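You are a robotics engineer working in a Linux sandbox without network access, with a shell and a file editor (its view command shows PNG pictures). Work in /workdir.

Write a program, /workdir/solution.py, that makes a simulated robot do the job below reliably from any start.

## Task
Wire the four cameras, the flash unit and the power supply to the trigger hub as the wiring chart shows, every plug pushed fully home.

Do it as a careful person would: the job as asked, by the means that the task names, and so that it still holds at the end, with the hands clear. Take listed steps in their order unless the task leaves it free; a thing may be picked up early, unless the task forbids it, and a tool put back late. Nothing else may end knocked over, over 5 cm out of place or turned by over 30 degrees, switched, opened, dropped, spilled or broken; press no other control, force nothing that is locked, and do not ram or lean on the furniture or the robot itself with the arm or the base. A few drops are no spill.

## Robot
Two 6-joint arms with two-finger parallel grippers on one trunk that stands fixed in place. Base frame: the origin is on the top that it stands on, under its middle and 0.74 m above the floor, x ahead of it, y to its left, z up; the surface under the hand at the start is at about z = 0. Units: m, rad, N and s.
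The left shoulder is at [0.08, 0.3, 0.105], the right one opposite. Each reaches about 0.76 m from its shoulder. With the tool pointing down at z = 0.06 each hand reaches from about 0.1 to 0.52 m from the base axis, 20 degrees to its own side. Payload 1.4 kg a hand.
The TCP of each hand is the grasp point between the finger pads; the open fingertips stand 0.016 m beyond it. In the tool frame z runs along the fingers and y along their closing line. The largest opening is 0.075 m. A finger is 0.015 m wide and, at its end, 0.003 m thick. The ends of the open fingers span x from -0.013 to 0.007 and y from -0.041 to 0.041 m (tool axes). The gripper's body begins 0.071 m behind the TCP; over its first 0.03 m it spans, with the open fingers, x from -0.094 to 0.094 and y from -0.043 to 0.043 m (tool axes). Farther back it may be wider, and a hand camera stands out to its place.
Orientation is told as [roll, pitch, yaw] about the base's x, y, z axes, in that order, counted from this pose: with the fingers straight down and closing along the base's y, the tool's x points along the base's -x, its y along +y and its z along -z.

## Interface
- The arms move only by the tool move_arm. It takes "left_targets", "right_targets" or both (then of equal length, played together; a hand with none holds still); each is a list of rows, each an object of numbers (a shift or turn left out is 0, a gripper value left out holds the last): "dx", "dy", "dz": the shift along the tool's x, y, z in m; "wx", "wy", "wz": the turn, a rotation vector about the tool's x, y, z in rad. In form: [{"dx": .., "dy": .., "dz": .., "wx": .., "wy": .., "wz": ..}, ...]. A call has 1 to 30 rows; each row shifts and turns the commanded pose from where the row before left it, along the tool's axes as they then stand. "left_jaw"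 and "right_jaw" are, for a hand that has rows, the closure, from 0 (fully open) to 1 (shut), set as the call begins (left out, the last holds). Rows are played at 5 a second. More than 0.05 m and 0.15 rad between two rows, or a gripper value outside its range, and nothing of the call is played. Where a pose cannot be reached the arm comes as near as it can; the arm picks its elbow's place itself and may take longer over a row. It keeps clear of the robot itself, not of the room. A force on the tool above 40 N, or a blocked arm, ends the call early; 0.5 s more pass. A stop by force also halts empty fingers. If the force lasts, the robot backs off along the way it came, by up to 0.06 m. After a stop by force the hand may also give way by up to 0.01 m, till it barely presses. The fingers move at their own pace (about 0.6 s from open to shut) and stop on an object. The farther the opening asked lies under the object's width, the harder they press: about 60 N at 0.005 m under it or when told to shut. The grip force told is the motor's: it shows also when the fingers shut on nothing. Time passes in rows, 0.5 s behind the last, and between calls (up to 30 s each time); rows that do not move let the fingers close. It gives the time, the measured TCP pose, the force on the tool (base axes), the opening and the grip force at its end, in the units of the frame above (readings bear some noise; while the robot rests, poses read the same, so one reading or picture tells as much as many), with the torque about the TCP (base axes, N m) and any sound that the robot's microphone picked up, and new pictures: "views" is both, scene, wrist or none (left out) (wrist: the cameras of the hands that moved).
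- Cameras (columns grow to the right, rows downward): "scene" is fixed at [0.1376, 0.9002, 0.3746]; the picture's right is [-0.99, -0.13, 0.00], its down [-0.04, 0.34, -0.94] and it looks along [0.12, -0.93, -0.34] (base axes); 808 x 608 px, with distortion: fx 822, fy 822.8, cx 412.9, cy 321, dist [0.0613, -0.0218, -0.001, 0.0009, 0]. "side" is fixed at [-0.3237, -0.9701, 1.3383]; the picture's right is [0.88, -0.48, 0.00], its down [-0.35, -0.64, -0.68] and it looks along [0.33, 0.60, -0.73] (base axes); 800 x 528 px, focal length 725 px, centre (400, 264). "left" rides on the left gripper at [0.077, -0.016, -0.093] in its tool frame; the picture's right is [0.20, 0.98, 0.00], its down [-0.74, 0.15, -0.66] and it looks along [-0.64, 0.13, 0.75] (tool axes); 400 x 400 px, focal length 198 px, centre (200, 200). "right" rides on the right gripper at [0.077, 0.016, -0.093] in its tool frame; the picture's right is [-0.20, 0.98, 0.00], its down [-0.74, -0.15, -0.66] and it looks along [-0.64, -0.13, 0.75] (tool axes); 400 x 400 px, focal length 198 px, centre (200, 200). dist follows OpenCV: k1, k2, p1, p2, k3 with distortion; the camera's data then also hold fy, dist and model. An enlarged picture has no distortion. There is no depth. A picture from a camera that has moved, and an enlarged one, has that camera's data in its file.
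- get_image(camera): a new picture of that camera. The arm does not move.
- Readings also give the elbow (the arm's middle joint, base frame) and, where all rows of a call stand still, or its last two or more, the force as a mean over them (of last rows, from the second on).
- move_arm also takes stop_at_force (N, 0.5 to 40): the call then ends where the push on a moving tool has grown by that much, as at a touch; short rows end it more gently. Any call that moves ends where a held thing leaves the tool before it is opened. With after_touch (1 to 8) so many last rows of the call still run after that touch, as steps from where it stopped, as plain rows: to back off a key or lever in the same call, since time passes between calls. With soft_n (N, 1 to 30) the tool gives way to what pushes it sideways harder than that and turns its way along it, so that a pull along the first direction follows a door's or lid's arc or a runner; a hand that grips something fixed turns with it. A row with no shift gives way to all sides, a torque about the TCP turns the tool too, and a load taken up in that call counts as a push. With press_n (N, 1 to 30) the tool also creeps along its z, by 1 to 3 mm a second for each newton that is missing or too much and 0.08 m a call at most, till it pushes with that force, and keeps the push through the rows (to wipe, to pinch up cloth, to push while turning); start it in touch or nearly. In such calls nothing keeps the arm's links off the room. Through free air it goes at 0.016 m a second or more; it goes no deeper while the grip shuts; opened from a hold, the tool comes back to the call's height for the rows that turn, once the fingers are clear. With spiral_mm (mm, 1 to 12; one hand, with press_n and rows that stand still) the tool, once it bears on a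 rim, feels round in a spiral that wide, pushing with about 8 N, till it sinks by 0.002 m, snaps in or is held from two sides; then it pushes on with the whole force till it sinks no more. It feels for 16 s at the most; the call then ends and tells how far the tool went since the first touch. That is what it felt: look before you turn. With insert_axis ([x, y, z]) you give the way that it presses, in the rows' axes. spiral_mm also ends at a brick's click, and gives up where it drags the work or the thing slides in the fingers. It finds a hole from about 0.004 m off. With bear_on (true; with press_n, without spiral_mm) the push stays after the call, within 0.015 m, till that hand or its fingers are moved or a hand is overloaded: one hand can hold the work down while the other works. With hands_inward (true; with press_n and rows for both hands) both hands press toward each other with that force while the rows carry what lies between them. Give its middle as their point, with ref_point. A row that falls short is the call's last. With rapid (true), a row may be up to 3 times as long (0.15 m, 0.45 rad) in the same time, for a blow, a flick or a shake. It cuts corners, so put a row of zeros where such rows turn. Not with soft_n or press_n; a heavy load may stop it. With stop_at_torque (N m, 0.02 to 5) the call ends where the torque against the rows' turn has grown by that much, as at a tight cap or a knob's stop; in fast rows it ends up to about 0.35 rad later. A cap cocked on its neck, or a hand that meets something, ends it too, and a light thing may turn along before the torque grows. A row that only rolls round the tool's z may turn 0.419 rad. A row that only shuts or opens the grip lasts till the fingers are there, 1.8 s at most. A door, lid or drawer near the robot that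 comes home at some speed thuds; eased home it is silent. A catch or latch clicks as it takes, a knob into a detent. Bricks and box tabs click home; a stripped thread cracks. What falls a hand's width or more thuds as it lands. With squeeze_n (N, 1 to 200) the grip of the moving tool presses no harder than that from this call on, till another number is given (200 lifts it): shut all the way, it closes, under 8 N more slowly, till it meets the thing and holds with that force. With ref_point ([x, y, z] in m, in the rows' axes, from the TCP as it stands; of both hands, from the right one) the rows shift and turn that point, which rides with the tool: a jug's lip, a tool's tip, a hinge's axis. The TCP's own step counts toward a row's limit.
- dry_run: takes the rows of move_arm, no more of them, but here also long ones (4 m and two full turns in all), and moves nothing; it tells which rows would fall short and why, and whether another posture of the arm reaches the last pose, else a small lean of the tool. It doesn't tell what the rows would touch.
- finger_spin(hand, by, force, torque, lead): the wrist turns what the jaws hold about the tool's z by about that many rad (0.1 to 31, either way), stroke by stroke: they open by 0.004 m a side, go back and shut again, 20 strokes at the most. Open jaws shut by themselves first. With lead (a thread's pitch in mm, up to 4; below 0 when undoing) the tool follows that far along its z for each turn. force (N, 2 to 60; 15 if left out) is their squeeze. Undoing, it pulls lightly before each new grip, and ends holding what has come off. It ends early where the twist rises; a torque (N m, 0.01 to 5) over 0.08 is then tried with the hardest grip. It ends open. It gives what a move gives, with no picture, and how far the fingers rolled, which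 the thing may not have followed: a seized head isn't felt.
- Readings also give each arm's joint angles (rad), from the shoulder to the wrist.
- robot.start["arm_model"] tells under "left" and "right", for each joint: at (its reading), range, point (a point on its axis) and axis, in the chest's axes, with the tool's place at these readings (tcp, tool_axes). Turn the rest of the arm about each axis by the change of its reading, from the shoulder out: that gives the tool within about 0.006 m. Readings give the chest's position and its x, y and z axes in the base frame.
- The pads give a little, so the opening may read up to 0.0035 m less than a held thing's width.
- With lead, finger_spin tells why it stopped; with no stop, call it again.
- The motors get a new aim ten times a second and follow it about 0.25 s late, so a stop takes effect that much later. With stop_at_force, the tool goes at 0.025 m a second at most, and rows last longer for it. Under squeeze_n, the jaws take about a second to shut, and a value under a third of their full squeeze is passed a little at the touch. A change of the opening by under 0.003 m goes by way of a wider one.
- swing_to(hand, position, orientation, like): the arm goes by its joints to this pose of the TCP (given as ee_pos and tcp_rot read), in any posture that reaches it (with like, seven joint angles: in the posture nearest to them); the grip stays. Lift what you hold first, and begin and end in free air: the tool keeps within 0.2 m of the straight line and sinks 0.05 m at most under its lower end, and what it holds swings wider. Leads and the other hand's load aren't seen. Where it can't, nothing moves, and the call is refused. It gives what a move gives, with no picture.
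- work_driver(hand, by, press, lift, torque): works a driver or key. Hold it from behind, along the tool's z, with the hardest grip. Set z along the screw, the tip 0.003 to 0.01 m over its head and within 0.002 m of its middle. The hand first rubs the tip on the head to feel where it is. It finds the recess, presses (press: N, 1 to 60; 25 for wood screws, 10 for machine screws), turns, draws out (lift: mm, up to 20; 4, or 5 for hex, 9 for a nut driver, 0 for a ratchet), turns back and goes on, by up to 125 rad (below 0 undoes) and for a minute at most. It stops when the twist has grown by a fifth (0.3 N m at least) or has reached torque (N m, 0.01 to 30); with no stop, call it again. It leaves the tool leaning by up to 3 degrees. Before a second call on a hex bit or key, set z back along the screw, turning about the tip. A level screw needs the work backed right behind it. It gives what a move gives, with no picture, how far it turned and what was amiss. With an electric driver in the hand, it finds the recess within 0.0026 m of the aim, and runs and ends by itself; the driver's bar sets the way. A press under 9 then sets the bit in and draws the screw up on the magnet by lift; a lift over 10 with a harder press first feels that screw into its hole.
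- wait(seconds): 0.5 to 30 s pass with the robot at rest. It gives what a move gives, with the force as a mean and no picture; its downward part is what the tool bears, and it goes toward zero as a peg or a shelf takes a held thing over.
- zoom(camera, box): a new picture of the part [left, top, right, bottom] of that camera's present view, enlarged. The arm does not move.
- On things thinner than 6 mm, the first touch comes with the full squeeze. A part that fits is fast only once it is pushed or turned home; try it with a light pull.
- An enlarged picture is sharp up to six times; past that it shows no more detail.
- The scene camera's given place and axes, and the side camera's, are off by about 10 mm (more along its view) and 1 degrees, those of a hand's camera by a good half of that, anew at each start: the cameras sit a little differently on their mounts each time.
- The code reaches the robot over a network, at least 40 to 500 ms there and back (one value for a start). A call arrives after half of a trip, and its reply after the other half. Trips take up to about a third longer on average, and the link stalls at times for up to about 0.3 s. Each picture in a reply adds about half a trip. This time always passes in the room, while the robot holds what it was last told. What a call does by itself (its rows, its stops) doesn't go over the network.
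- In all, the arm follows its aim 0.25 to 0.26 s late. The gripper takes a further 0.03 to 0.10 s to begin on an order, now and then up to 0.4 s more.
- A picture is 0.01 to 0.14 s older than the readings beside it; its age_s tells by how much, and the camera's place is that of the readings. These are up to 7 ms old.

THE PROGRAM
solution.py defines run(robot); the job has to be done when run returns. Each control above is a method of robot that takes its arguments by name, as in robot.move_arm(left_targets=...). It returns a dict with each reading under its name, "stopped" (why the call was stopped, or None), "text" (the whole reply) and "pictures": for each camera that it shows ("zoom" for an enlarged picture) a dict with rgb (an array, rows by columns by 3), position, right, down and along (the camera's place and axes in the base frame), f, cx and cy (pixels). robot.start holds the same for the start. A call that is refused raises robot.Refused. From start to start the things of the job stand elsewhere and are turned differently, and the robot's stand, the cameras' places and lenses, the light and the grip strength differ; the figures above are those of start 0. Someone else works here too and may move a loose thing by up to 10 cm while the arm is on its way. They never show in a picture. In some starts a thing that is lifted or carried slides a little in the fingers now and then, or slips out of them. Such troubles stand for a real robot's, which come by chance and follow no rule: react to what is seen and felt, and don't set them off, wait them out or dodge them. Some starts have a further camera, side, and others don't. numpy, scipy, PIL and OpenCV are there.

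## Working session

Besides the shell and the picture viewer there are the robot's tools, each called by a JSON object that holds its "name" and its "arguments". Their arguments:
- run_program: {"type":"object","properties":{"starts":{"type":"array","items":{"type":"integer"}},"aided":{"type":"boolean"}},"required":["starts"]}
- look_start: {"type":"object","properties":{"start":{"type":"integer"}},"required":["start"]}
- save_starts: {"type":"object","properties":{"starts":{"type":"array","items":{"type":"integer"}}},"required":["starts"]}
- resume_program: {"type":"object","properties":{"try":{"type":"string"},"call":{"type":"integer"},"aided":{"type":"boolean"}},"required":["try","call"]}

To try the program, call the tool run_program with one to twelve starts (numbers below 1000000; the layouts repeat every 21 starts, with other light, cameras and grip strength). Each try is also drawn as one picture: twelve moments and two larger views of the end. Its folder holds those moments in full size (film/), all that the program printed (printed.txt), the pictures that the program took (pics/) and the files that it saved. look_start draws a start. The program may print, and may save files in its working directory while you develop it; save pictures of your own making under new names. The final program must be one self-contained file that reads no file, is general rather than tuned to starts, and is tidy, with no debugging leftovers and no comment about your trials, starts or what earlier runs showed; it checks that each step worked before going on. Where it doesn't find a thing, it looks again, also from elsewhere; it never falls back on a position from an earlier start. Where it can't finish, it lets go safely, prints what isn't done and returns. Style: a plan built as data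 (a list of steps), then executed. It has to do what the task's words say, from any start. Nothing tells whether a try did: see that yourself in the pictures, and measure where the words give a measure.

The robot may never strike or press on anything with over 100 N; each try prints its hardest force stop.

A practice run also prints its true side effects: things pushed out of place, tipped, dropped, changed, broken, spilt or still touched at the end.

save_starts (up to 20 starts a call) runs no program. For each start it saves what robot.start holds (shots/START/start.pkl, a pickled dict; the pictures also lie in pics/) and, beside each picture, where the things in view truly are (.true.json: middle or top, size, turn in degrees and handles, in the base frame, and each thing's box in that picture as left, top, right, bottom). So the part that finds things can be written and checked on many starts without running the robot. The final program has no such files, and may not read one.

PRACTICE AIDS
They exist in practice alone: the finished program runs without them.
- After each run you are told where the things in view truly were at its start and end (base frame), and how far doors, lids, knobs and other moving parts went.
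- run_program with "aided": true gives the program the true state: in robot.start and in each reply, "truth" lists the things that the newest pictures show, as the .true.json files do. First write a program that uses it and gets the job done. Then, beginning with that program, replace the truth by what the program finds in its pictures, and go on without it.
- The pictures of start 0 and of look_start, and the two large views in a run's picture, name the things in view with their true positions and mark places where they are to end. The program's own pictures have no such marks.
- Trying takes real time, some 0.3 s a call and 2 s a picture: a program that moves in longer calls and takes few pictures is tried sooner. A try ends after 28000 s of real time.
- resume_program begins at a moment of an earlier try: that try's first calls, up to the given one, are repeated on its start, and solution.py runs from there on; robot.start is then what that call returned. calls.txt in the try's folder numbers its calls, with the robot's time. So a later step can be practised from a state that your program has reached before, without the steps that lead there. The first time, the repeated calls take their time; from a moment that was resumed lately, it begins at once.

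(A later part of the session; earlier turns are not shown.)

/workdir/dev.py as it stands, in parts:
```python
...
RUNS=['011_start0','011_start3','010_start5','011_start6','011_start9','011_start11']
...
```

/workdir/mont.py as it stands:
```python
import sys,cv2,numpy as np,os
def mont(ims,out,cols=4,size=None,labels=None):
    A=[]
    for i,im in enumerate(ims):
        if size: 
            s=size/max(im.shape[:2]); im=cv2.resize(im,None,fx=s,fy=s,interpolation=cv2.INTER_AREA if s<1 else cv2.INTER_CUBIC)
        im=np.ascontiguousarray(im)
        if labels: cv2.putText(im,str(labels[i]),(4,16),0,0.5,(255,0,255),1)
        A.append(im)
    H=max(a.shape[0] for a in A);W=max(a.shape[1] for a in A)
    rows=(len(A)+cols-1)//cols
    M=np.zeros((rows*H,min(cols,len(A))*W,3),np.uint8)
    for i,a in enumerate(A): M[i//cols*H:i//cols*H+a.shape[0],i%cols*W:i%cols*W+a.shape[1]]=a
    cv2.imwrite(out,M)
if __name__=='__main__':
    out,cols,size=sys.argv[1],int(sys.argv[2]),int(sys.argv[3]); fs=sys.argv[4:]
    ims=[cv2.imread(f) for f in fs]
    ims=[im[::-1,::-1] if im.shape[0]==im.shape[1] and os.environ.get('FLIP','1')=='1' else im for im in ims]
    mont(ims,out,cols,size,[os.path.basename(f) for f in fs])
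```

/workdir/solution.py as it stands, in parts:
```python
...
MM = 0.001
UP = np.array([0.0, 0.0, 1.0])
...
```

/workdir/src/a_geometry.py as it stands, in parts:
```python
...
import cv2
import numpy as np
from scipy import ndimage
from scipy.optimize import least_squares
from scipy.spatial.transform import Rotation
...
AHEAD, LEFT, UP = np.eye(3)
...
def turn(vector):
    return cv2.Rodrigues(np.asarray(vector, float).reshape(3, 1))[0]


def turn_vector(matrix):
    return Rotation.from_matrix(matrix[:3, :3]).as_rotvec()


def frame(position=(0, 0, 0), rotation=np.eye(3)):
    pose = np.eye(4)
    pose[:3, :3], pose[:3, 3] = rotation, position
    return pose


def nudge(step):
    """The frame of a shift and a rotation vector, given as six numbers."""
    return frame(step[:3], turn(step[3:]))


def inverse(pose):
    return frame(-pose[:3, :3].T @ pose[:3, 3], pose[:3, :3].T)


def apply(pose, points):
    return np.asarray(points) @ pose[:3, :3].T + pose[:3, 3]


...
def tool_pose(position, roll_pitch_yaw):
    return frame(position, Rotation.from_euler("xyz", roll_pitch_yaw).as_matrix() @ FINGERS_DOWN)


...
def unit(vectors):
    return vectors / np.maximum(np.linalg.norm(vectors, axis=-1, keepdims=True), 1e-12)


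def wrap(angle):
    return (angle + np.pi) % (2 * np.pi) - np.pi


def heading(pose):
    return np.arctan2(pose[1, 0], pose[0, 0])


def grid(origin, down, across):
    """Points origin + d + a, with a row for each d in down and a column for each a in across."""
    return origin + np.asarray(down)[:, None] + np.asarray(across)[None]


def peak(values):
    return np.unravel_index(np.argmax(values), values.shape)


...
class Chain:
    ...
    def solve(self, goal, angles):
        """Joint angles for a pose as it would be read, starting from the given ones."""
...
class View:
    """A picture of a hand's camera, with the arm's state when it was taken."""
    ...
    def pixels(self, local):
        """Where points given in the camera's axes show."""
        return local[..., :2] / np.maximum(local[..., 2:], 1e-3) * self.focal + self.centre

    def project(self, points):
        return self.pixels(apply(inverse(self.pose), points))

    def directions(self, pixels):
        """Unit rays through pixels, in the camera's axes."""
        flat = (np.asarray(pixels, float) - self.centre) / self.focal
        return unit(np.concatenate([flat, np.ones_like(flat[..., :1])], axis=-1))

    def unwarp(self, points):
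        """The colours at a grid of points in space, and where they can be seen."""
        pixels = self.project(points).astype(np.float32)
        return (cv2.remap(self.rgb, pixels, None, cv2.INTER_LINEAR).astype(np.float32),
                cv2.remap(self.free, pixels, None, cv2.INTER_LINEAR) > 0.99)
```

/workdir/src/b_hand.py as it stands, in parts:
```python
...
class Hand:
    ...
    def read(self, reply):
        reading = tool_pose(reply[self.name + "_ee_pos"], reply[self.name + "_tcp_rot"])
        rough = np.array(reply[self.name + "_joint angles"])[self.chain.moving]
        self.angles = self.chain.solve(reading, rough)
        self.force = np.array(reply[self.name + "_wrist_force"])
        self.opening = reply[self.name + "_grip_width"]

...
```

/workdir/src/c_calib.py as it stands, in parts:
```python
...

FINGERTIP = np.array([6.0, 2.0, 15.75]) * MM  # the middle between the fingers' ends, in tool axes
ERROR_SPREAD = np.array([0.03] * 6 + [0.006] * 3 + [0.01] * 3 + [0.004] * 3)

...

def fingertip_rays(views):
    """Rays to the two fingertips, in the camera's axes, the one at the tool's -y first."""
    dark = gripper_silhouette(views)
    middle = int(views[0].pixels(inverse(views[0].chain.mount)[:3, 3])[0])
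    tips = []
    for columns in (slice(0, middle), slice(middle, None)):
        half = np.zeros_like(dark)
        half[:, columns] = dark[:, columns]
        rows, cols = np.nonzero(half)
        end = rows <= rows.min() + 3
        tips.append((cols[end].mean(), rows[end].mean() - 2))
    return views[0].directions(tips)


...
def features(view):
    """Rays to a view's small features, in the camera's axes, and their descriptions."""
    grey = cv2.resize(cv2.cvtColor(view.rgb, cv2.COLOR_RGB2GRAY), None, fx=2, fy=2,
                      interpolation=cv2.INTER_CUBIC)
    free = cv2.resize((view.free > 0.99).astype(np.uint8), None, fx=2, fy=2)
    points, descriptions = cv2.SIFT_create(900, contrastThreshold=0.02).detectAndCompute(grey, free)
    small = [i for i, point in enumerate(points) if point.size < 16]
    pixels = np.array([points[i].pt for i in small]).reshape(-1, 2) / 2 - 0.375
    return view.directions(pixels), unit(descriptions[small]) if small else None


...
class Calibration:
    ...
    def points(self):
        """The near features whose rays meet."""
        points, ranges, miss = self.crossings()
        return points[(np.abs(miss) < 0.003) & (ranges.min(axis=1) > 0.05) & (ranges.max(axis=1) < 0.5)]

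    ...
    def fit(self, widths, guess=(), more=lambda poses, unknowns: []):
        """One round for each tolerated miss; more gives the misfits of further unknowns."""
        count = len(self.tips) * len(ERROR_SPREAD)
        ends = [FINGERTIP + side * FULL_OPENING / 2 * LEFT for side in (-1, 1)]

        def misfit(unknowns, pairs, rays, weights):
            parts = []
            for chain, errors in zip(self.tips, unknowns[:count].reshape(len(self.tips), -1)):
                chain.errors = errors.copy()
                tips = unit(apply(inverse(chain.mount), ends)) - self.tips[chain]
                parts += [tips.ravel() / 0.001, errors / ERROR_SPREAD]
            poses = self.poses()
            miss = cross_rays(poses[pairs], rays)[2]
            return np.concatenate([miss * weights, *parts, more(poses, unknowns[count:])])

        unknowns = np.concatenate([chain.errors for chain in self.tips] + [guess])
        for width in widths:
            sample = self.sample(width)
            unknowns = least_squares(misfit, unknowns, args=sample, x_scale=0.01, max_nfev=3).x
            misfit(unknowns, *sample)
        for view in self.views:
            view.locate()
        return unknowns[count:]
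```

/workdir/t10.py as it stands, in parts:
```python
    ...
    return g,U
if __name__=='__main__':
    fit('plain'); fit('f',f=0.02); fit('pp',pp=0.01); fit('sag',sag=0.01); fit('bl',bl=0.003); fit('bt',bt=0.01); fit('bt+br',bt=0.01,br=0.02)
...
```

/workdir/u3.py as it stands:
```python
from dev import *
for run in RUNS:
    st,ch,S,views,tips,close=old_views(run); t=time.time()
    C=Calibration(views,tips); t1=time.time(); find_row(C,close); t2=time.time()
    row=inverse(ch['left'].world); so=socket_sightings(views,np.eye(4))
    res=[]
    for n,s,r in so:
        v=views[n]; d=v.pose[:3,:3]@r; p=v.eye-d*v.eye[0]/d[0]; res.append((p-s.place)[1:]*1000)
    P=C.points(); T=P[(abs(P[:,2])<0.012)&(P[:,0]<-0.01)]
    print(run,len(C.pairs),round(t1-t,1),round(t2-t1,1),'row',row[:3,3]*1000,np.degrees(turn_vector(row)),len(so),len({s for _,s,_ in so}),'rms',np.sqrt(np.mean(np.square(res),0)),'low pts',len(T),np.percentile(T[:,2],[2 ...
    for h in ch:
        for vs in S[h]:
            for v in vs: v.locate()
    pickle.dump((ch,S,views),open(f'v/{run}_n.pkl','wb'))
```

View /workdir/v/a.png

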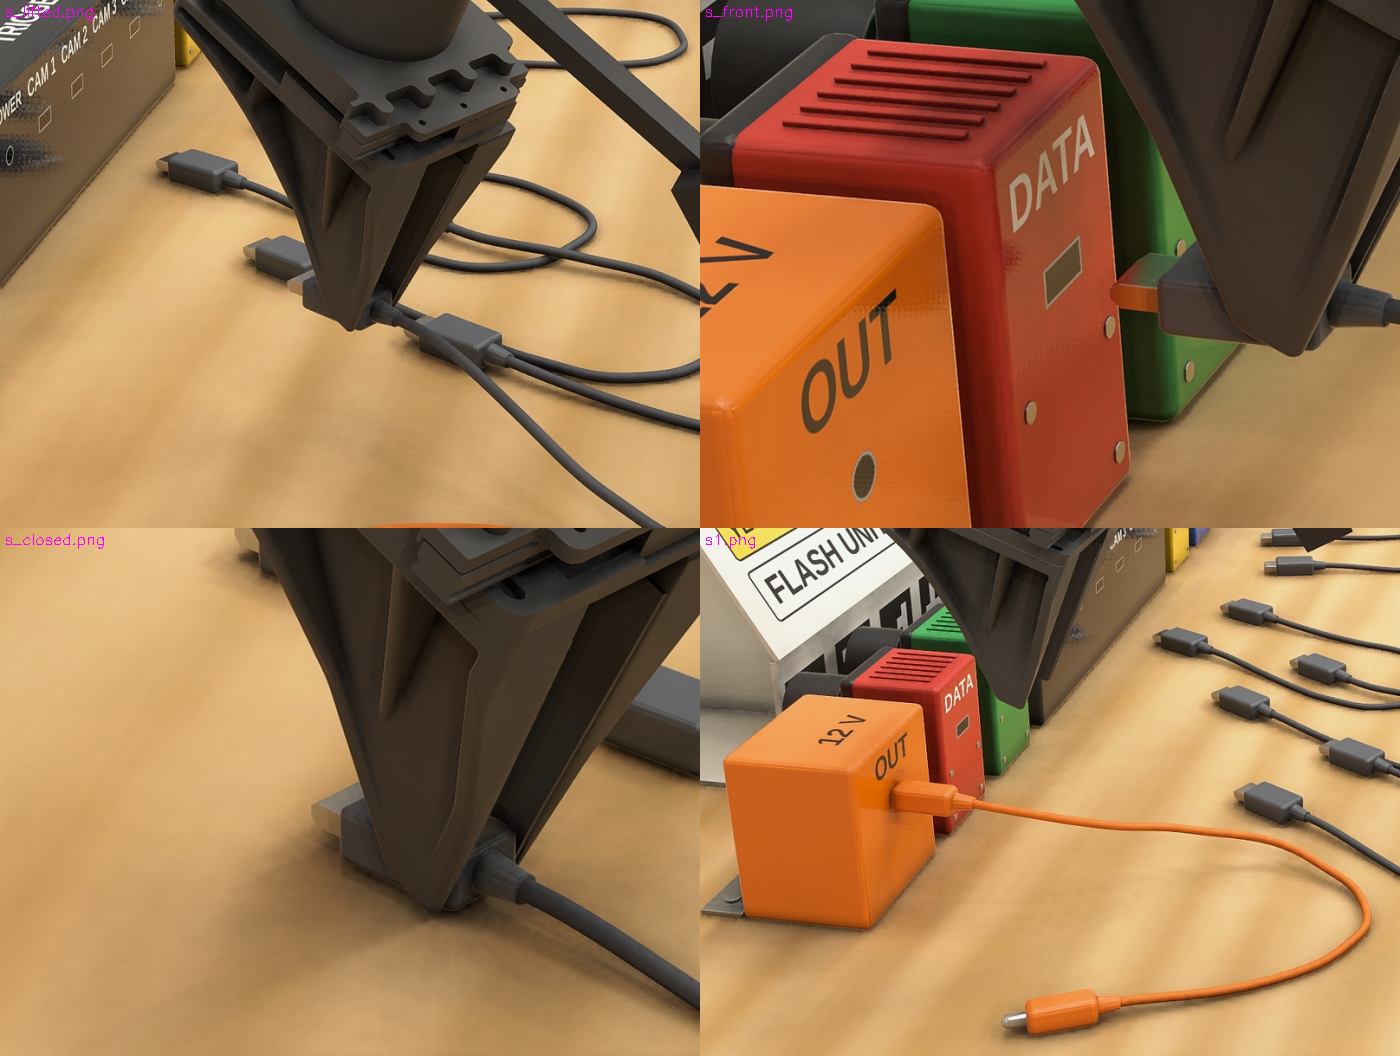

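```bash
cd /workdir && python - <<'E'
s=open('src/c_calib.py').read()
s=s.replace("FINGERTIP = np.array([6.0, 2.0, 15.75]) * MM  # the middle between the fingers' ends, in tool axes\n",
"""FINGERTIP = np.array([6.5, 2.5, 16.0]) * MM  # midway between the fingers' near corners, in tool axes
# Sections of a finger: z, its near and far x, and its inner and outer y from the opening's edge.
FINGER = np.array([[16.0, 6.5, -5.4, 0.0, 2.8], [-10.8, 6.3, -30.0, 0.75, 7.6],
                   [-48.0, 6.0, -50.0, 3.0, 23.3], [-71.0, 20.0, -94.0, 3.0, 26.0]]) * MM
""")
s=s.replace("ends = [FINGERTIP + side * FULL_OPENING / 2 * LEFT for side in (-1, 1)]","ends = [FINGERTIP + side * (FULL_OPENING + FINGER[0, 4]) / 2 * LEFT for side in (-1, 1)]")
s=s.replace('''def fingertip_rays''','''def finger_sections(opening):
    """The corners of each finger's sections, in tool axes."""
    return np.array([[[(x, FINGERTIP[1] + side * (opening / 2 + y), z) for x in (near, far)
                       for y in (inner, outer)] for z, near, far, inner, outer in FINGER]
                     for side in (-1, 1)])


def mask_fingers(view, opening):
    """Mark the fingers in a close view, from their shape."""
    covered = np.zeros(view.free.shape, np.uint8)
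    for finger in view.pixels(apply(inverse(view.chain.mount), finger_sections(opening))):
        for part in (finger[:2], finger[1:3]):
            cv2.fillConvexPoly(covered, cv2.convexHull(part.reshape(-1, 2).round().astype(np.int32)), 1)
    view.free = (~ndimage.binary_dilation(covered, iterations=2)).astype(np.float32)
    return view


def fingertip_rays''')
s=s.replace('''    grey = cv2.resize(cv2.cvtColor(view.rgb, cv2.COLOR_RGB2GRAY), None, fx=2, fy=2,
                      interpolation=cv2.INTER_CUBIC)
    free = cv2.resize((view.free > 0.99).astype(np.uint8), None, fx=2, fy=2)
''','''    scale = 2 if view.focal < 300 else 1
    grey = cv2.resize(cv2.cvtColor(view.rgb, cv2.COLOR_RGB2GRAY), None, fx=scale, fy=scale,
                      interpolation=cv2.INTER_CUBIC)
    free = cv2.resize((view.free > 0.99).astype(np.uint8), None, fx=scale, fy=scale)
''')
s=s.replace("pixels = np.array([points[i].pt for i in small]).reshape(-1, 2) / 2 - 0.375","pixels = (np.array([points[i].pt for i in small]).reshape(-1, 2) + 0.25) / scale - 0.5")
s=s.replace("point.size < 16]","point.size < 8 * scale]")
open('src/c_calib.py','w').write(s)
E
python u3.py
cat > src/e_table.py <<'E'
# ---------------------------------------------------------------- the leads on the table

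ROW_ENDS = (-0.335, 0.345)  # the y between which the devices stand
CABLE_LENGTH = 0.35


@dataclass
class Plug:
    """A loose plug. Its frame lies in the middle of its body's front, with x along the tip."""
    kind: Kind
    pose: np.ndarray
    score: float

    @property
    def middle(self):
        return apply(self.pose, -BODY / 2 * AHEAD)

    @property
    def tail(self):
        return apply(self.pose, -(BODY + RELIEF) * AHEAD)


def ramp_up(values, low, high):
    return np.clip((values - low) / (high - low), 0, 1)


def lead_colours(colours, seen):
    """For each kind, how much each pixel has its lead's colour rather than the table's."""
    red, green, blue = np.moveaxis(np.log(colours + 8), -1, 0)
    warmth, redness = red - blue, red - green
    wood = seen & (warmth > 0.3) & (warmth < 1.4) & (redness > 0.05) & (redness < 0.5)
    if wood.sum() < 200:
        return {kind: np.zeros_like(red) for kind in KINDS}
    neutral = ramp_up(warmth / np.median(warmth[wood]), 0.65, 0.35)
    bright = ramp_up(red - np.median(red[wood]), -0.35, -0.2)
    orange = ramp_up(redness - np.median(redness[wood]), 0.12, 0.3)
    return {DATA: neutral * (1 - bright), SYNC: neutral * bright, POWER: orange}


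def behind_devices(points, eye):
    """Whether the devices hide these points of the table from an eye in front of them."""
    part = eye[0] / np.minimum(eye[0] - points[..., 0], -1e-6)
    crossing = eye[1] + part * (points[..., 1] - eye[1])
    low, high = np.minimum(crossing, points[..., 1]), np.maximum(crossing, points[..., 1])
    return (points[..., 0] > -0.001) & (high > ROW_ENDS[0]) & (low < ROW_ENDS[1])


def plug_template(kind, angle, pitch):
    """Weights whose sum over a picture is near 1 on a plug that points this way, else less."""
    steps = np.arange(-int(0.034 / pitch), int(0.034 / pitch) + 1) * pitch
    y, x = np.meshgrid(steps, steps)
    along = (x * np.cos(angle) + y * np.sin(angle)) / MM
    aside = np.abs(y * np.cos(angle) - x * np.sin(angle)) / MM
    half, tip = kind.width / 2 / MM, kind.tip / MM
    zones = ((0.7, (np.abs(along) < 13) & (aside < half - 1)),
             (0.3, (along > -32) & (along < -16) & (aside < 1.8)),
             (-0.5, (np.abs(along) < 13) & (aside > half + 2.5) & (aside < half + 6)),
             (-0.4, (along > -28) & (along < -18) & (aside > 5.5) & (aside < 9)),
             (-0.2, (along > 16 + tip) & (along < 24 + tip) & (aside < 4)))
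    return sum(weight * zone / zone.sum() for weight, zone in zones).astype(np.float32)


class TableMap:
    """Where the leads' colours lie on the table, put together from views."""

    def __init__(self, views, low, high, pitch=1.25 * MM, height=0.005):
        self.low, self.pitch = np.array(low), pitch
        xs, ys = (np.arange(a, b, pitch) for a, b in zip(low, high))
        self.points = grid(height * UP, np.outer(xs, AHEAD), np.outer(ys, LEFT))
        total = np.full(self.points.shape[:2], 1e-9)
        sums = {kind: np.zeros_like(total) for kind in KINDS}
        for view in views:
            colours, seen = view.unwarp(self.points)
            seen &= ~behind_devices(self.points, view.eye)
            sight = view.eye - self.points
            weight = seen * (view.focal / 200 * 0.2 * sight[..., 2] ** 2 / np.sum(sight ** 2, -1) ** 1.5) ** 6
            total += weight
            for kind, share in lead_colours(colours, seen).items():
                sums[kind] += weight * share
        self.seen = total > 1e-5
        self.colour = {kind: (self.seen * sums[kind] / total).astype(np.float32) for kind in KINDS}

    def at(self, image, points):
        cells = (points[..., :2] - self.low) / self.pitch
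        return ndimage.map_coordinates(image, np.moveaxis(cells, -1, 0), order=1)

    def plugs(self, kind, least=0.45):
        """Everything that looks like a plug of this kind, the best first."""
        angles = np.linspace(-np.pi, np.pi, 48, endpoint=False)
        scores = np.array([cv2.filter2D(self.colour[kind], -1, plug_template(kind, angle, self.pitch),
                                        borderType=cv2.BORDER_CONSTANT) for angle in angles])
        best, found = scores.max(axis=0), []
        while best.max() > least:
            i, j = peak(best)
            middle = np.r_[self.points[i, j, :2], kind.height / 2]
            pose = frame(middle, turn(angles[scores[:, i, j].argmax()] * UP)) @ frame(BODY / 2 * AHEAD)
            found.append(Plug(kind, pose, float(best[i, j])))
            local = apply(inverse(pose), self.points)
            best[(np.abs(local[..., 0] + BODY / 2) < 0.026) & (np.abs(local[..., 1]) < 0.011)] = 0
        return found

    def follow(self, plug, others):
        """Follow a plug's cable. Gives the cost of reaching each of the other plugs along it."""
        step, bends = 0.005, np.array([0, -0.1, 0.1, -0.22, 0.22, -0.38, 0.38])
        cable = ndimage.maximum_filter(cv2.GaussianBlur(self.colour[plug.kind], (0, 0), 0.6), 2)
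        cable = np.where(self.seen, np.minimum(cable / 0.7, 1), 0.6)
        places = plug.tail[:2] + np.outer([-0.002, 0, 0.002], plug.pose[:2, 1])
        angles, costs = np.full(3, heading(plug.pose) + np.pi), np.zeros(3)
        arrivals = np.full(len(others), np.inf)
        for length in np.arange(step, CABLE_LENGTH + 0.05, step):
            angles = (angles[:, None] + bends).ravel()
            places = np.repeat(places, len(bends), 0) + step * np.c_[np.cos(angles), np.sin(angles)]
            costs = (costs[:, None] + 4 * bends ** 2).ravel() + 1 - self.at(cable, places)
            order = np.argsort(costs)
            cells = np.round(np.c_[places / 0.002, angles / 0.2]).astype(int)[order] @ (1, 1000, 10 ** 6)
            keep = order[np.sort(np.unique(cells, return_index=True)[1])[:300]]
            places, angles, costs = places[keep], angles[keep], costs[keep]
            for k, other in enumerate(others):
                ending = (np.sum((places - other.tail[:2]) ** 2, axis=1) / 0.005 ** 2
                          + wrap(angles - heading(other.pose)) ** 2 / 0.4 ** 2)
                arrivals[k] = min(arrivals[k], (costs + ending).min() + ((length - CABLE_LENGTH) / 0.015) ** 2)
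        return arrivals


E
cat > u8.py <<'E'
from dev import *
out=[]
def draw(M,P):
    im=np.full(M.seen.shape+(3,),60,np.float32)*M.seen[...,None]
    for k,c in((DATA,(160,60,60)),(POWER,(0,100,195)),(SYNC,(195,195,195))): im+=M.colour[k][...,None]*c
    im=np.ascontiguousarray(im.clip(0,255).astype(np.uint8)[::-1,::-1]); H,W=im.shape[:2]
    px=lambda p:(int(W-1-(p[1]-M.low[1])/M.pitch),int(H-1-(p[0]-M.low[0])/M.pitch))
    for i,p in enumerate(P):
        cv2.arrowedLine(im,px(p.tail),px(p.pose[:3,3]),(0,255,0),1); cv2.putText(im,f'{i}:{p.score:.2f}',px(p.pose[:3,3]+[0.012,0.02,0]),0,.36,(0,255,255))
    return im
if __name__=='__main__':
  for run in RUNS:
    ch,S,views=pickle.load(open(f'v/{run}_n.pkl','rb')); t=time.time()
    M=TableMap([vs[0] for h in ch for vs in S[h][6:]],(-0.33,-0.56),(0.07,0.56)); t1=time.time()
    P=[p for k in KINDS for p in M.plugs(k)]; t2=time.time(); D=[p for p in P if p.kind is DATA]
    C=np.array([M.follow(p,D) for p in D]); print(run,t1-t,t2-t1,time.time()-t2)
    for i,c in enumerate(C): o=np.argsort(c)[:2]; print('  ',i,o,c[o],end='')
    print(); out.append(draw(M,P))
  mont(out,'v/a.png',2)
E
rm v/a.png; python u8.py
```

```text
011_start0 12265 7.8 14.1 row [432.94  31.07  -4.16] [-0.03  0.   -1.62] 28 12 rms [0.35 0.38] low pts 109 [ 5.31  7.93 10.16]
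011_start3 12965 10.2 15.7 row [432.97  48.69  -3.49] [-0.08 -0.    1.24] 33 12 rms [0.31 0.46] low pts 56 [4.29 6.38 9.79]
010_start5 12790 10.0 16.5 row [448.79  33.81  -5.91] [-0.6   0.01 -1.14] 28 12 rms [0.25 0.3 ] low pts 72 [3.93 6.88 9.19]
011_start6 11335 9.6 15.7 row [433.16  40.88   0.24] [-0.1   0.   -0.57] 27 12 rms [0.34 0.38] low pts 129 [4.72 6.59 8.84]
011_start9 11073 10.5 14.9 row [440.41 -50.16  -5.81] [-0.12 -0.    1.04] 23 12 rms [0.36 0.28] low pts 128 [6.1  8.01 9.87]
011_start11 12702 11.0 16.0 row [425.44  36.61  -1.69] [-0.04  0.   -0.54] 27 12 rms [0.31 0.24] low pts 129 [4.25 7.03 9.44]
011_start0 0.6627800464630127 4.673045873641968 1.5227813720703125
   0 [3 1] [15.46 40.97]   1 [5 0] [10.55 41.41]   2 [4 2] [ 18.11 143.47]   3 [0 6] [14.45 94.75]   4 [2 4] [ 17.99 117.66]   5 [1 5] [10.75 64.17]   6 [3 1] [20.08 70.79]   7 [0 5] [ 22.86 150.13]
011_start3 0.8678903579711914 5.588194131851196 2.454730272293091
   0 [1 5] [13.54 25.55]   1 [2 4] [2.73 3.47]   2 [1 5] [2.27 4.25]   3 [0 4] [ 9.7  25.52]   4 [5 1] [2.82 3.34]   5 [4 2] [2.59 4.62]   6 [7 6] [ 12.62 122.64]   7 [6 7] [ 12.88 113.52]   8 [0 5] [14.01 28.66]   9 [1 2] [252.85 296.69]   10 [0 7] [306.63 359.9 ]
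010_start5 0.7906043529510498 5.577448129653931 1.2982382774353027
   0 [4 0] [  4.91 106.44]   1 [3 1] [ 22.29 124.6 ]   2 [5 6] [10.19 37.14]   3 [1 7] [22.92 53.5 ]   4 [0 4] [  5.08 102.66]   5 [2 5] [ 10.41 122.4 ]   6 [2 4] [34.03 36.68]   7 [6 5] [20.79 37.44]   8 [4 3] [315.44 381.77]
011_start6 0.7177252769470215 4.985052108764648 1.165982961654663
   0 [4 8] [ 7.42 17.67]   1 [6 1] [ 8.   94.98]   2 [5 3] [3.1 7. ]   3 [7 2] [4.2  6.43]   4 [0 5] [ 7.4  19.58]   5 [2 3] [3.05 7.43]   6 [1 6] [ 7.93 77.41]   7 [3 5] [4.47 6.8 ]   8 [4 7] [169.62 209.91]
011_start9 0.6516885757446289 4.101874351501465 1.301485300064087
   0 [2 3] [15.4  41.88]   1 [3 2] [ 8.69 41.24]   2 [7 1] [32.02 40.01]   3 [1 7] [ 8.56 72.04]   4 [5 4] [ 21.53 133.08]   5 [4 5] [ 21.   122.42]   6 [7 6] [ 4.32 91.92]   7 [6 7] [ 4.14 35.99]   8 [2 1] [ 69.5  155.53]
011_start11 0.5324802398681641 3.7602639198303223 1.1276097297668457
   0 [4 0] [ 10.63 121.41]   1 [7 8] [ 9.63 37.38]   2 [3 2] [  7.51 112.07]   3 [2 3] [  7.33 108.75]   4 [0 4] [ 10.03 126.33]   5 [1 7] [ 50.39 190.81]   6 [5 7] [18.42 37.21]   7 [1 7] [  9.18 119.27]   8 [2 5] [275.66 298.  ]
```

View /workdir/v/a.png

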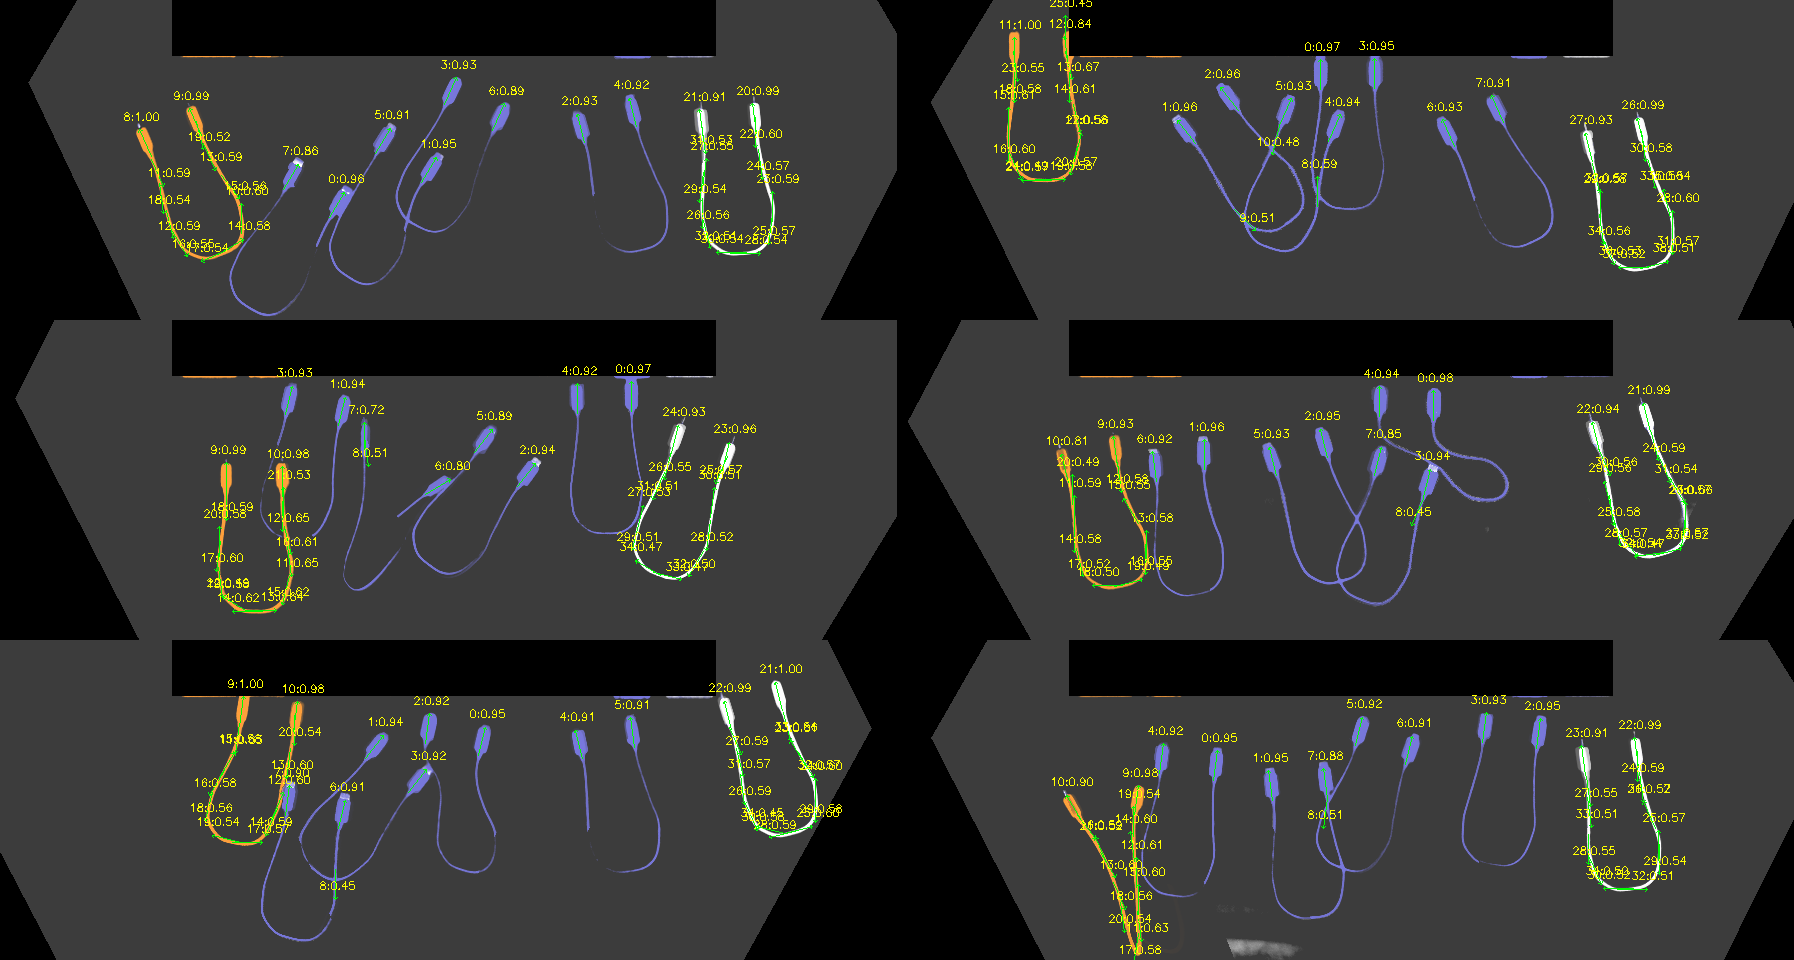

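```bash
cd /workdir && python - <<'E'
s=open('src/e_table.py').read()
s=s.replace('''    neutral = ramp_up(warmth / np.median(warmth[wood]), 0.65, 0.35)
    bright = ramp_up(red - np.median(red[wood]), -0.35, -0.2)
    orange = ramp_up(redness - np.median(redness[wood]), 0.12, 0.3)
    return {DATA: neutral * (1 - bright), SYNC: neutral * bright, POWER: orange}
''','''    warmth, light = warmth / np.median(warmth[wood]), red - np.median(red[wood])
    return {DATA: ramp_up(warmth, 0.88, 0.5) * ramp_up(light, -0.15, -0.35),
            SYNC: ramp_up(warmth, 0.65, 0.35) * ramp_up(light, -0.35, -0.2),
            POWER: ramp_up(redness - np.median(redness[wood]), 0.15, 0.35)}
''')
s=s.replace('''    zones = ((0.7, (np.abs(along) < 13) & (aside < half - 1)),
''','''    zones = ((0.15, (np.abs(along) < 13) & (aside < 3)),
             (0.55, (np.abs(along) < 13) & (aside > 3) & (aside < half - 0.5)),
''')
s=s.replace("return sum(weight * zone / zone.sum() for weight, zone in zones).astype(np.float32)","return sum(weight * zone / zone.sum() for weight, zone in zones).astype(np.float32)")
a=s.index('    def plugs('); b=s.index('    def follow')
s=s[:a]+'''    def plugs(self, kind, least=0.55):
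        """Everything that looks like a plug of this kind, the best first."""
        angles = np.linspace(-np.pi, np.pi, 72, endpoint=False)
        templates = np.array([plug_template(kind, angle, self.pitch) for angle in angles])
        size = templates.shape[1]
        filled = ndimage.uniform_filter(self.colour[kind], round(0.006 / self.pitch)) > 0.75
        windows = sliding_window_view(np.pad(self.colour[kind], size // 2), (size, size))[filled]
        scores = windows.reshape(-1, size ** 2) @ templates.reshape(-1, size ** 2).T
        points, best, found = self.points[filled], scores.max(axis=1), []
        while best.max(initial=0) > least:
            i = best.argmax()
            middle = frame([*points[i, :2], kind.height / 2], turn(angles[scores[i].argmax()] * UP))
            found.append(Plug(kind, middle @ frame(BODY / 2 * AHEAD), float(best[i])))
            local = np.abs(apply(inverse(middle), points))
            best[(local[:, 0] < 0.026) & (local[:, 1] < 0.011)] = 0
        return found

'''+s[b:]
open('src/e_table.py','w').write(s)
s=open('src/a_geometry.py').read()
s=s.replace("import numpy as np\n","import numpy as np\nfrom numpy.lib.stride_tricks import sliding_window_view\n")
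open('src/a_geometry.py','w').write(s)
s=open('u8.py').read()
s=s.replace("    print(); out","""    print()
    import __main__
    R=[]
    for L in np.arange(0.29,0.39,0.01):
        M.follow.__globals__['CABLE_LENGTH']=L; R.append([M.follow(p,D).min() for p in D[:8]] if run==RUNS[1] else [0])
    M.follow.__globals__['CABLE_LENGTH']=0.35; print('   L',0.29+0.01*np.argmin(R,0))
    out""")
open('u8.py','w').write(s)
E
rm v/a.png; python u8.py
```

```text
011_start0 0.6497664451599121 0.16443324089050293 1.1972637176513672
   0 [4 7] [3.11 7.44]   1 [3 1] [  5.13 116.68]   2 [5 7] [ 3.17 39.26]   3 [1 3] [  5.27 121.67]   4 [0 2] [ 2.65 53.2 ]   5 [2 8] [ 2.83 16.31]   6 [7 5] [  4.44 123.59]   7 [6 0] [4.39 7.28]   8 [5 0] [17.36 25.65]
   L [0.29]
011_start3 0.5549135208129883 0.21168041229248047 1.6426770687103271
   0 [7 1] [ 2.89 11.91]   1 [6 5] [2.61 2.94]   2 [4 2] [  2.94 124.83]   3 [5 6] [2.8 3.7]   4 [2 4] [  3.12 133.94]   5 [3 1] [2.45 2.98]   6 [1 3] [2.68 3.51]   7 [0 5] [ 2.43 19.46]   8 [0 7] [232.6 249.9]   9 [0 7] [30.84 72.56]
   L [0.39 0.33 0.34 0.34 0.34 0.33 0.34 0.35]
010_start5 0.5960752964019775 0.10847592353820801 1.0522174835205078
   0 [5 0] [  2.64 120.  ]   1 [3 1] [  5.41 125.65]   2 [4 6] [ 2.84 32.15]   3 [1 7] [ 5.92 41.39]   4 [2 7] [  2.89 105.96]   5 [0 5] [  2.5  120.36]   6 [5 2] [25.47 29.73]   7 [6 4] [11.67 18.11]
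   L [0.29]
011_start6 0.5936706066131592 0.12662005424499512 1.2022075653076172
   0 [6 5] [ 5.28 53.8 ]   1 [2 5] [2.72 6.15]   2 [1 5] [2.36 5.07]   3 [4 3] [  2.94 100.06]   4 [3 4] [ 2.84 89.93]   5 [7 2] [2.64 4.88]   6 [0 1] [ 5.98 14.07]   7 [5 1] [3.06 6.78]   8 [1 3] [42.13 60.41]
   L [0.29]
011_start9 0.6171960830688477 0.12799668312072754 1.3287551403045654
   0 [4 2] [ 3.85 43.08]   1 [3 1] [  4.54 118.47]   2 [6 5] [ 2.79 67.08]   3 [1 3] [  4.82 123.71]   4 [0 6] [ 4.15 20.56]   5 [7 4] [ 2.87 31.14]   6 [2 4] [ 2.93 22.54]   7 [5 7] [ 2.66 29.12]
   L [0.29]
011_start11 0.6067938804626465 0.1801609992980957 1.288358211517334
   0 [7 5] [ 2.87 35.56]   1 [6 1] [  2.85 121.6 ]   2 [4 2] [  3.5  129.69]   3 [5 7] [ 2.4  23.98]   4 [2 4] [  3.44 126.32]   5 [3 0] [ 2.68 35.54]   6 [1 6] [  2.97 118.4 ]   7 [0 3] [ 2.78 23.94]
   L [0.29]
```

View /workdir/v/a.png

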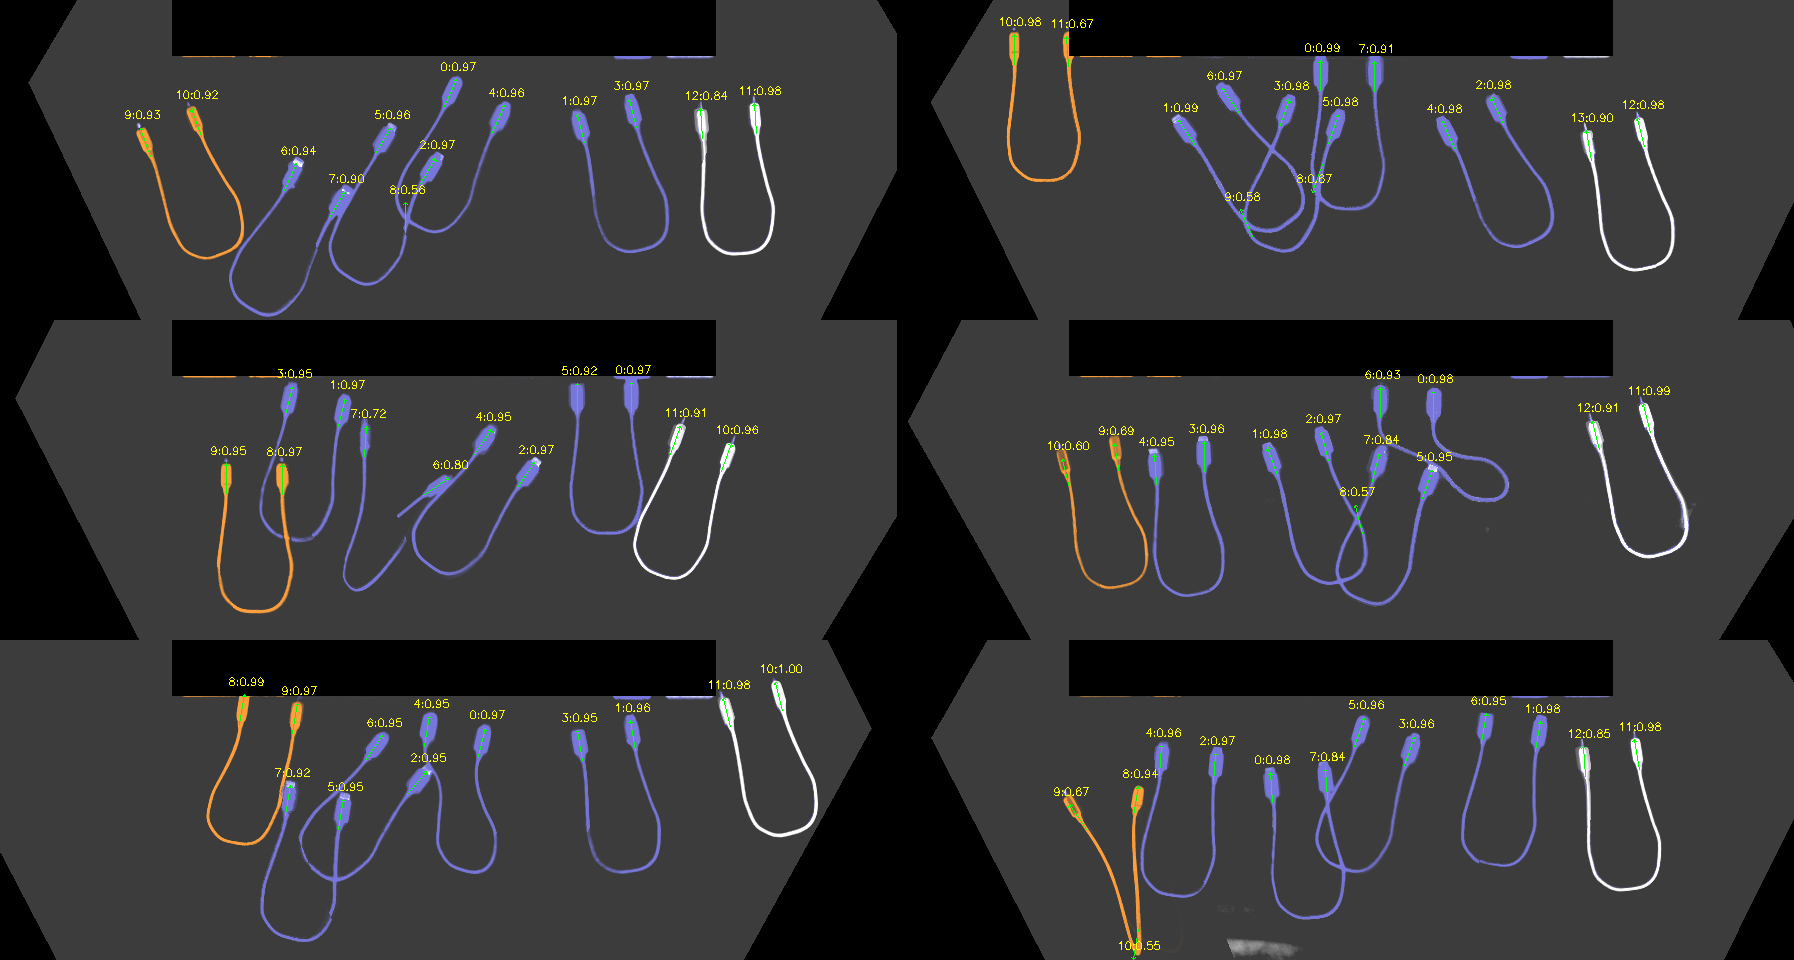

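```bash
cd /workdir && sed -i 's/ROW_ENDS = (-0.335, 0.345)/ROW_ENDS = (-0.331, 0.336)/; s/CABLE_LENGTH = 0.35/CABLE_LENGTH = 0.34/; s/0.15, 0.35)}/0.12, 0.28)}/' src/e_table.py && cat > src/f_plug.py <<'E'
# ---------------------------------------------------------------- a plug seen from close by

def plug_parts(kind):
    """Points whose hulls are a plug's body, strain relief, tip and the start of its cable."""
    def rings(*rings):
        turns = np.linspace(0, 2 * np.pi, 16, endpoint=False)
        return np.array([(x, r * np.cos(a), r * np.sin(a)) for x, r in rings for a in turns])

    rounding, signs = 2 * MM, np.array(list(itertools.product((-1, 1), repeat=3)))
    ball = rounding * unit(np.array(list(itertools.product((-1.0, 0.0, 1.0), repeat=3))))
    corners = signs * (np.array([BODY, kind.width, kind.height]) / 2 - rounding) - BODY / 2 * AHEAD
    tail = -BODY - RELIEF
    if kind is DATA:
        tip = signs * (kind.tip / 2, 6 * MM, 2.25 * MM) + kind.tip / 2 * AHEAD
    else:
        radius = (kind.hole[0] - 0.8 * MM) / 2
        tip = rings((0, radius), (kind.tip - radius, radius), (kind.tip, radius / 2))
    return ((corners[:, None] + ball).reshape(-1, 3), rings((-BODY, 3.7 * MM), (tail, 2.6 * MM)), tip,
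            rings((tail, 2.5 * MM), (tail - 0.02, 6 * MM)))


def plug_outline(view, kind, pose):
    """Points on the outline of a plug's body and relief, with the outward normals in the picture."""
    hulls = []
    for part in plug_parts(kind):
        pixels = view.project(apply(pose, part))
        order = cv2.convexHull(pixels.astype(np.float32), returnPoints=False)[:, 0]
        edges = np.roll(pixels[order], -1, axis=0) - pixels[order]
        hulls.append((part[order], pixels[order], edges, unit(edges)[:, ::-1] * (1, -1)))
    points, normals = [], []
    for (corners, _, edges, outward), covers, count in ((hulls[0], (1, 3), 120), (hulls[1], (0, 3), 40)):
        ends = np.r_[0, np.cumsum(np.linalg.norm(edges, axis=1))]
        where = np.interp((np.arange(count) + 0.5) / count * ends[-1], ends, np.arange(len(ends)))
        edge = where.astype(int)
        on_edge = corners[edge] + (where - edge)[:, None] * (np.roll(corners, -1, axis=0) - corners)[edge]
        pixels = view.project(apply(pose, on_edge))
        shown = np.all([np.sum((pixels[:, None] - hulls[k][1]) * hulls[k][3], axis=2).max(axis=1) > 1
                        for k in covers], axis=0)
        points.append(on_edge[shown])
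        normals.append(outward[edge][shown])
    return np.concatenate(points), np.concatenate(normals)


def fit_plug(views, kind, guess, spread, widths=(2.0, 1.4, 1.0, 0.7, 0.5, 0.35, 0.25, 0.25)):
    """Move a plug's outline onto the edges in the views. Gives its pose and how well that fits.

    spread tells how far the guess may be off, along and about the plug's own axes.
    """
    images = [cv2.GaussianBlur(np.log(view.rgb.astype(np.float32) + 15), (0, 0), 1.0) for view in views]
    change, offsets = np.zeros(6), np.linspace(-2.5, 2.5, 41)
    for width in np.repeat(widths, 2):
        pose, rows, targets, weights, fits = guess @ nudge(change), [], [], [], []
        for view, image in zip(views, images):
            points, normals = plug_outline(view, kind, pose)
            pixels = view.project(apply(pose, points))
            scale = view.focal * MM / np.linalg.norm(pose[:3, 3] - view.eye)
            lines = (pixels[:, None] + normals[:, None] * (offsets * width * scale)[:, None]).astype(np.float32)
            free = cv2.remap(view.free, lines, None, cv2.INTER_LINEAR) > 0.99
            profile = cv2.remap(image, lines, None, cv2.INTER_LINEAR, borderMode=cv2.BORDER_REPLICATE)
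            slope = np.linalg.norm(np.gradient(profile, offsets * width, axis=1), axis=2)
            edge = free * slope ** 2 / (slope ** 2 + 0.6 ** 2)
            pull = edge ** 2 * np.exp(-offsets ** 2 / 2)
            moves = [view.project(apply(guess @ nudge(change + 1e-5 * axis), points)) - pixels
                     for axis in np.eye(6)]
            rows.append(np.sum(np.array(moves) * normals, axis=2).T / 1e-5 / scale)
            targets.append(pull @ offsets * width / (pull.sum(axis=1) + 1e-9))
            weights.append(free[:, 20] * pull.max(axis=1) / (pull.max(axis=1) + 0.1) / (0.5 + width) ** 2)
            fits.append(edge[free[:, 20], 16:25].max(axis=1))
        rows, targets, weights, fits = map(np.concatenate, (rows, targets, weights, fits))
        prior = 1 / np.square(spread)
        change = change + np.linalg.solve(rows.T * weights @ rows + np.diag(prior),
                                          rows.T @ (weights * targets) - prior * change)
    return guess @ nudge(change), float(fits.mean()) if len(fits) > 10 else 0.0


E
cat >> dev.py <<'E'
def overlay(v,kind,pose,k=1.25,txt=''):
    im=cv2.resize((v.rgb[...,::-1]*(0.75+0.25*v.free[...,None])).astype(np.uint8),None,fx=k,fy=k,interpolation=cv2.INTER_CUBIC)
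    if pose is not None:
        P,N=plug_outline(v,kind,pose)
        for p in v.project(apply(pose,P)): cv2.circle(im,tuple(((p+.5)*k*16-8).astype(int)),10,(0,255,0),-1,cv2.LINE_AA,4)
        cv2.circle(im,tuple(((v.project(apply(pose,kind.tip*AHEAD))+.5)*k).astype(int)),2,(255,0,255),-1)
    im=np.ascontiguousarray(im[::-1,::-1]); cv2.putText(im,txt,(4,14),0,.45,(0,255,255)); return im
E
cat > u9.py <<'E'
from dev import *
ch,S,views=pickle.load(open('v/011_start0_n.pkl','rb')); c=ch['left']
V=pickle.load(open('runs/013_start0/V.pkl','rb'))
def mk(k):
    rgb,f,ce,q,w=V[k]; return mask_fingers(View({'rgb':rgb,'f':f,'cx':ce[0]+.5,'cy':ce[1]+.5},c,q),w)
M=TableMap([vs[0] for h in ch for vs in S[h][6:]],(-0.33,-0.56),(0.07,0.56)); p=min(M.plugs(DATA),key=lambda p:-p.pose[1,3]); ims=[]
def show(P): return f'{P[:3,3]*1000} {np.degrees(turn_vector(P))}'
print('map',show(p.pose))
for k in('hover','down'):
    v=mk(k); q=TableMap([v],p.middle[:2]-0.04,p.middle[:2]+0.04,0.0006,0.007).plugs(DATA)[0]; print('2d',show(q.pose),q.score); t=time.time()
    P,s=fit_plug([v],DATA,q.pose,[.003,.003,.002,.05,.03,.1]); print(k,show(P),s,time.time()-t); ims.append(overlay(v,DATA,P))
P,s=fit_plug([mk('hover'),v],DATA,q.pose,[.003,.003,.003,.05,.03,.1]); print('both',show(P),s)
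G=inverse(mk('closed').tool)@P; G[1,3]=0.0025; print(show(G))
N=tool_pose([0,0,0],[0,-.45,0]); G[:3,:3]=N[:3,:3].T
for k in('closed','lifted','front','beside'):
    v=mk(k); P,s=fit_plug([v],DATA,v.tool@G,[.002,.0005,.0015,.02,.05,.015]); D=inverse(v.tool@G)@P; print(k,show(D),s, 'tip px',v.directions(v.project(apply(P,[.009,0,0])))*140); ims.append(overlay(v,DATA,P))
mont(ims,'v/a.png',3)
E
rm v/a.png; python u9.py
```

```text
map [-136.06  189.08    5.5 ] [  0.   0. -25.]
2d [-137.63  189.4     5.5 ] [  0.   0. -30.] 0.9998536705970764
hover [-135.72  188.58    6.24] [  0.39  -0.39 -29.88] 0.49086761474609375 0.09599065780639648
2d [-136.43  188.8     5.5 ] [  0.   0. -30.] 0.9443202018737793
down [-135.6   188.33    7.06] [ -0.35   0.28 -29.42] 0.7521353960037231 0.10205388069152832
both [-136.62  188.83    7.41] [  0.72   0.67 -29.5 ] 0.5555638670921326
[-17.55   2.5   23.53] [  -0.27 -152.81    1.27]
closed [ 0.87 -0.06  0.73] [-0.1   0.33 -0.17] 0.8402779698371887 tip px [ -5.23  -2.57 139.88]
lifted [0.7  0.   0.72] [-0.01  0.27 -0.4 ] 0.9170547127723694 tip px [ -5.18  -2.63 139.88]
front [0.39 0.09 0.92] [ 0.06 -0.02 -0.36] 0.8200977444648743 tip px [ -5.09  -2.53 139.88]
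beside [0.58 0.02 0.91] [ 0.07 -0.13 -0.08] 0.8671600818634033 tip px [ -5.14  -2.46 139.88]
```

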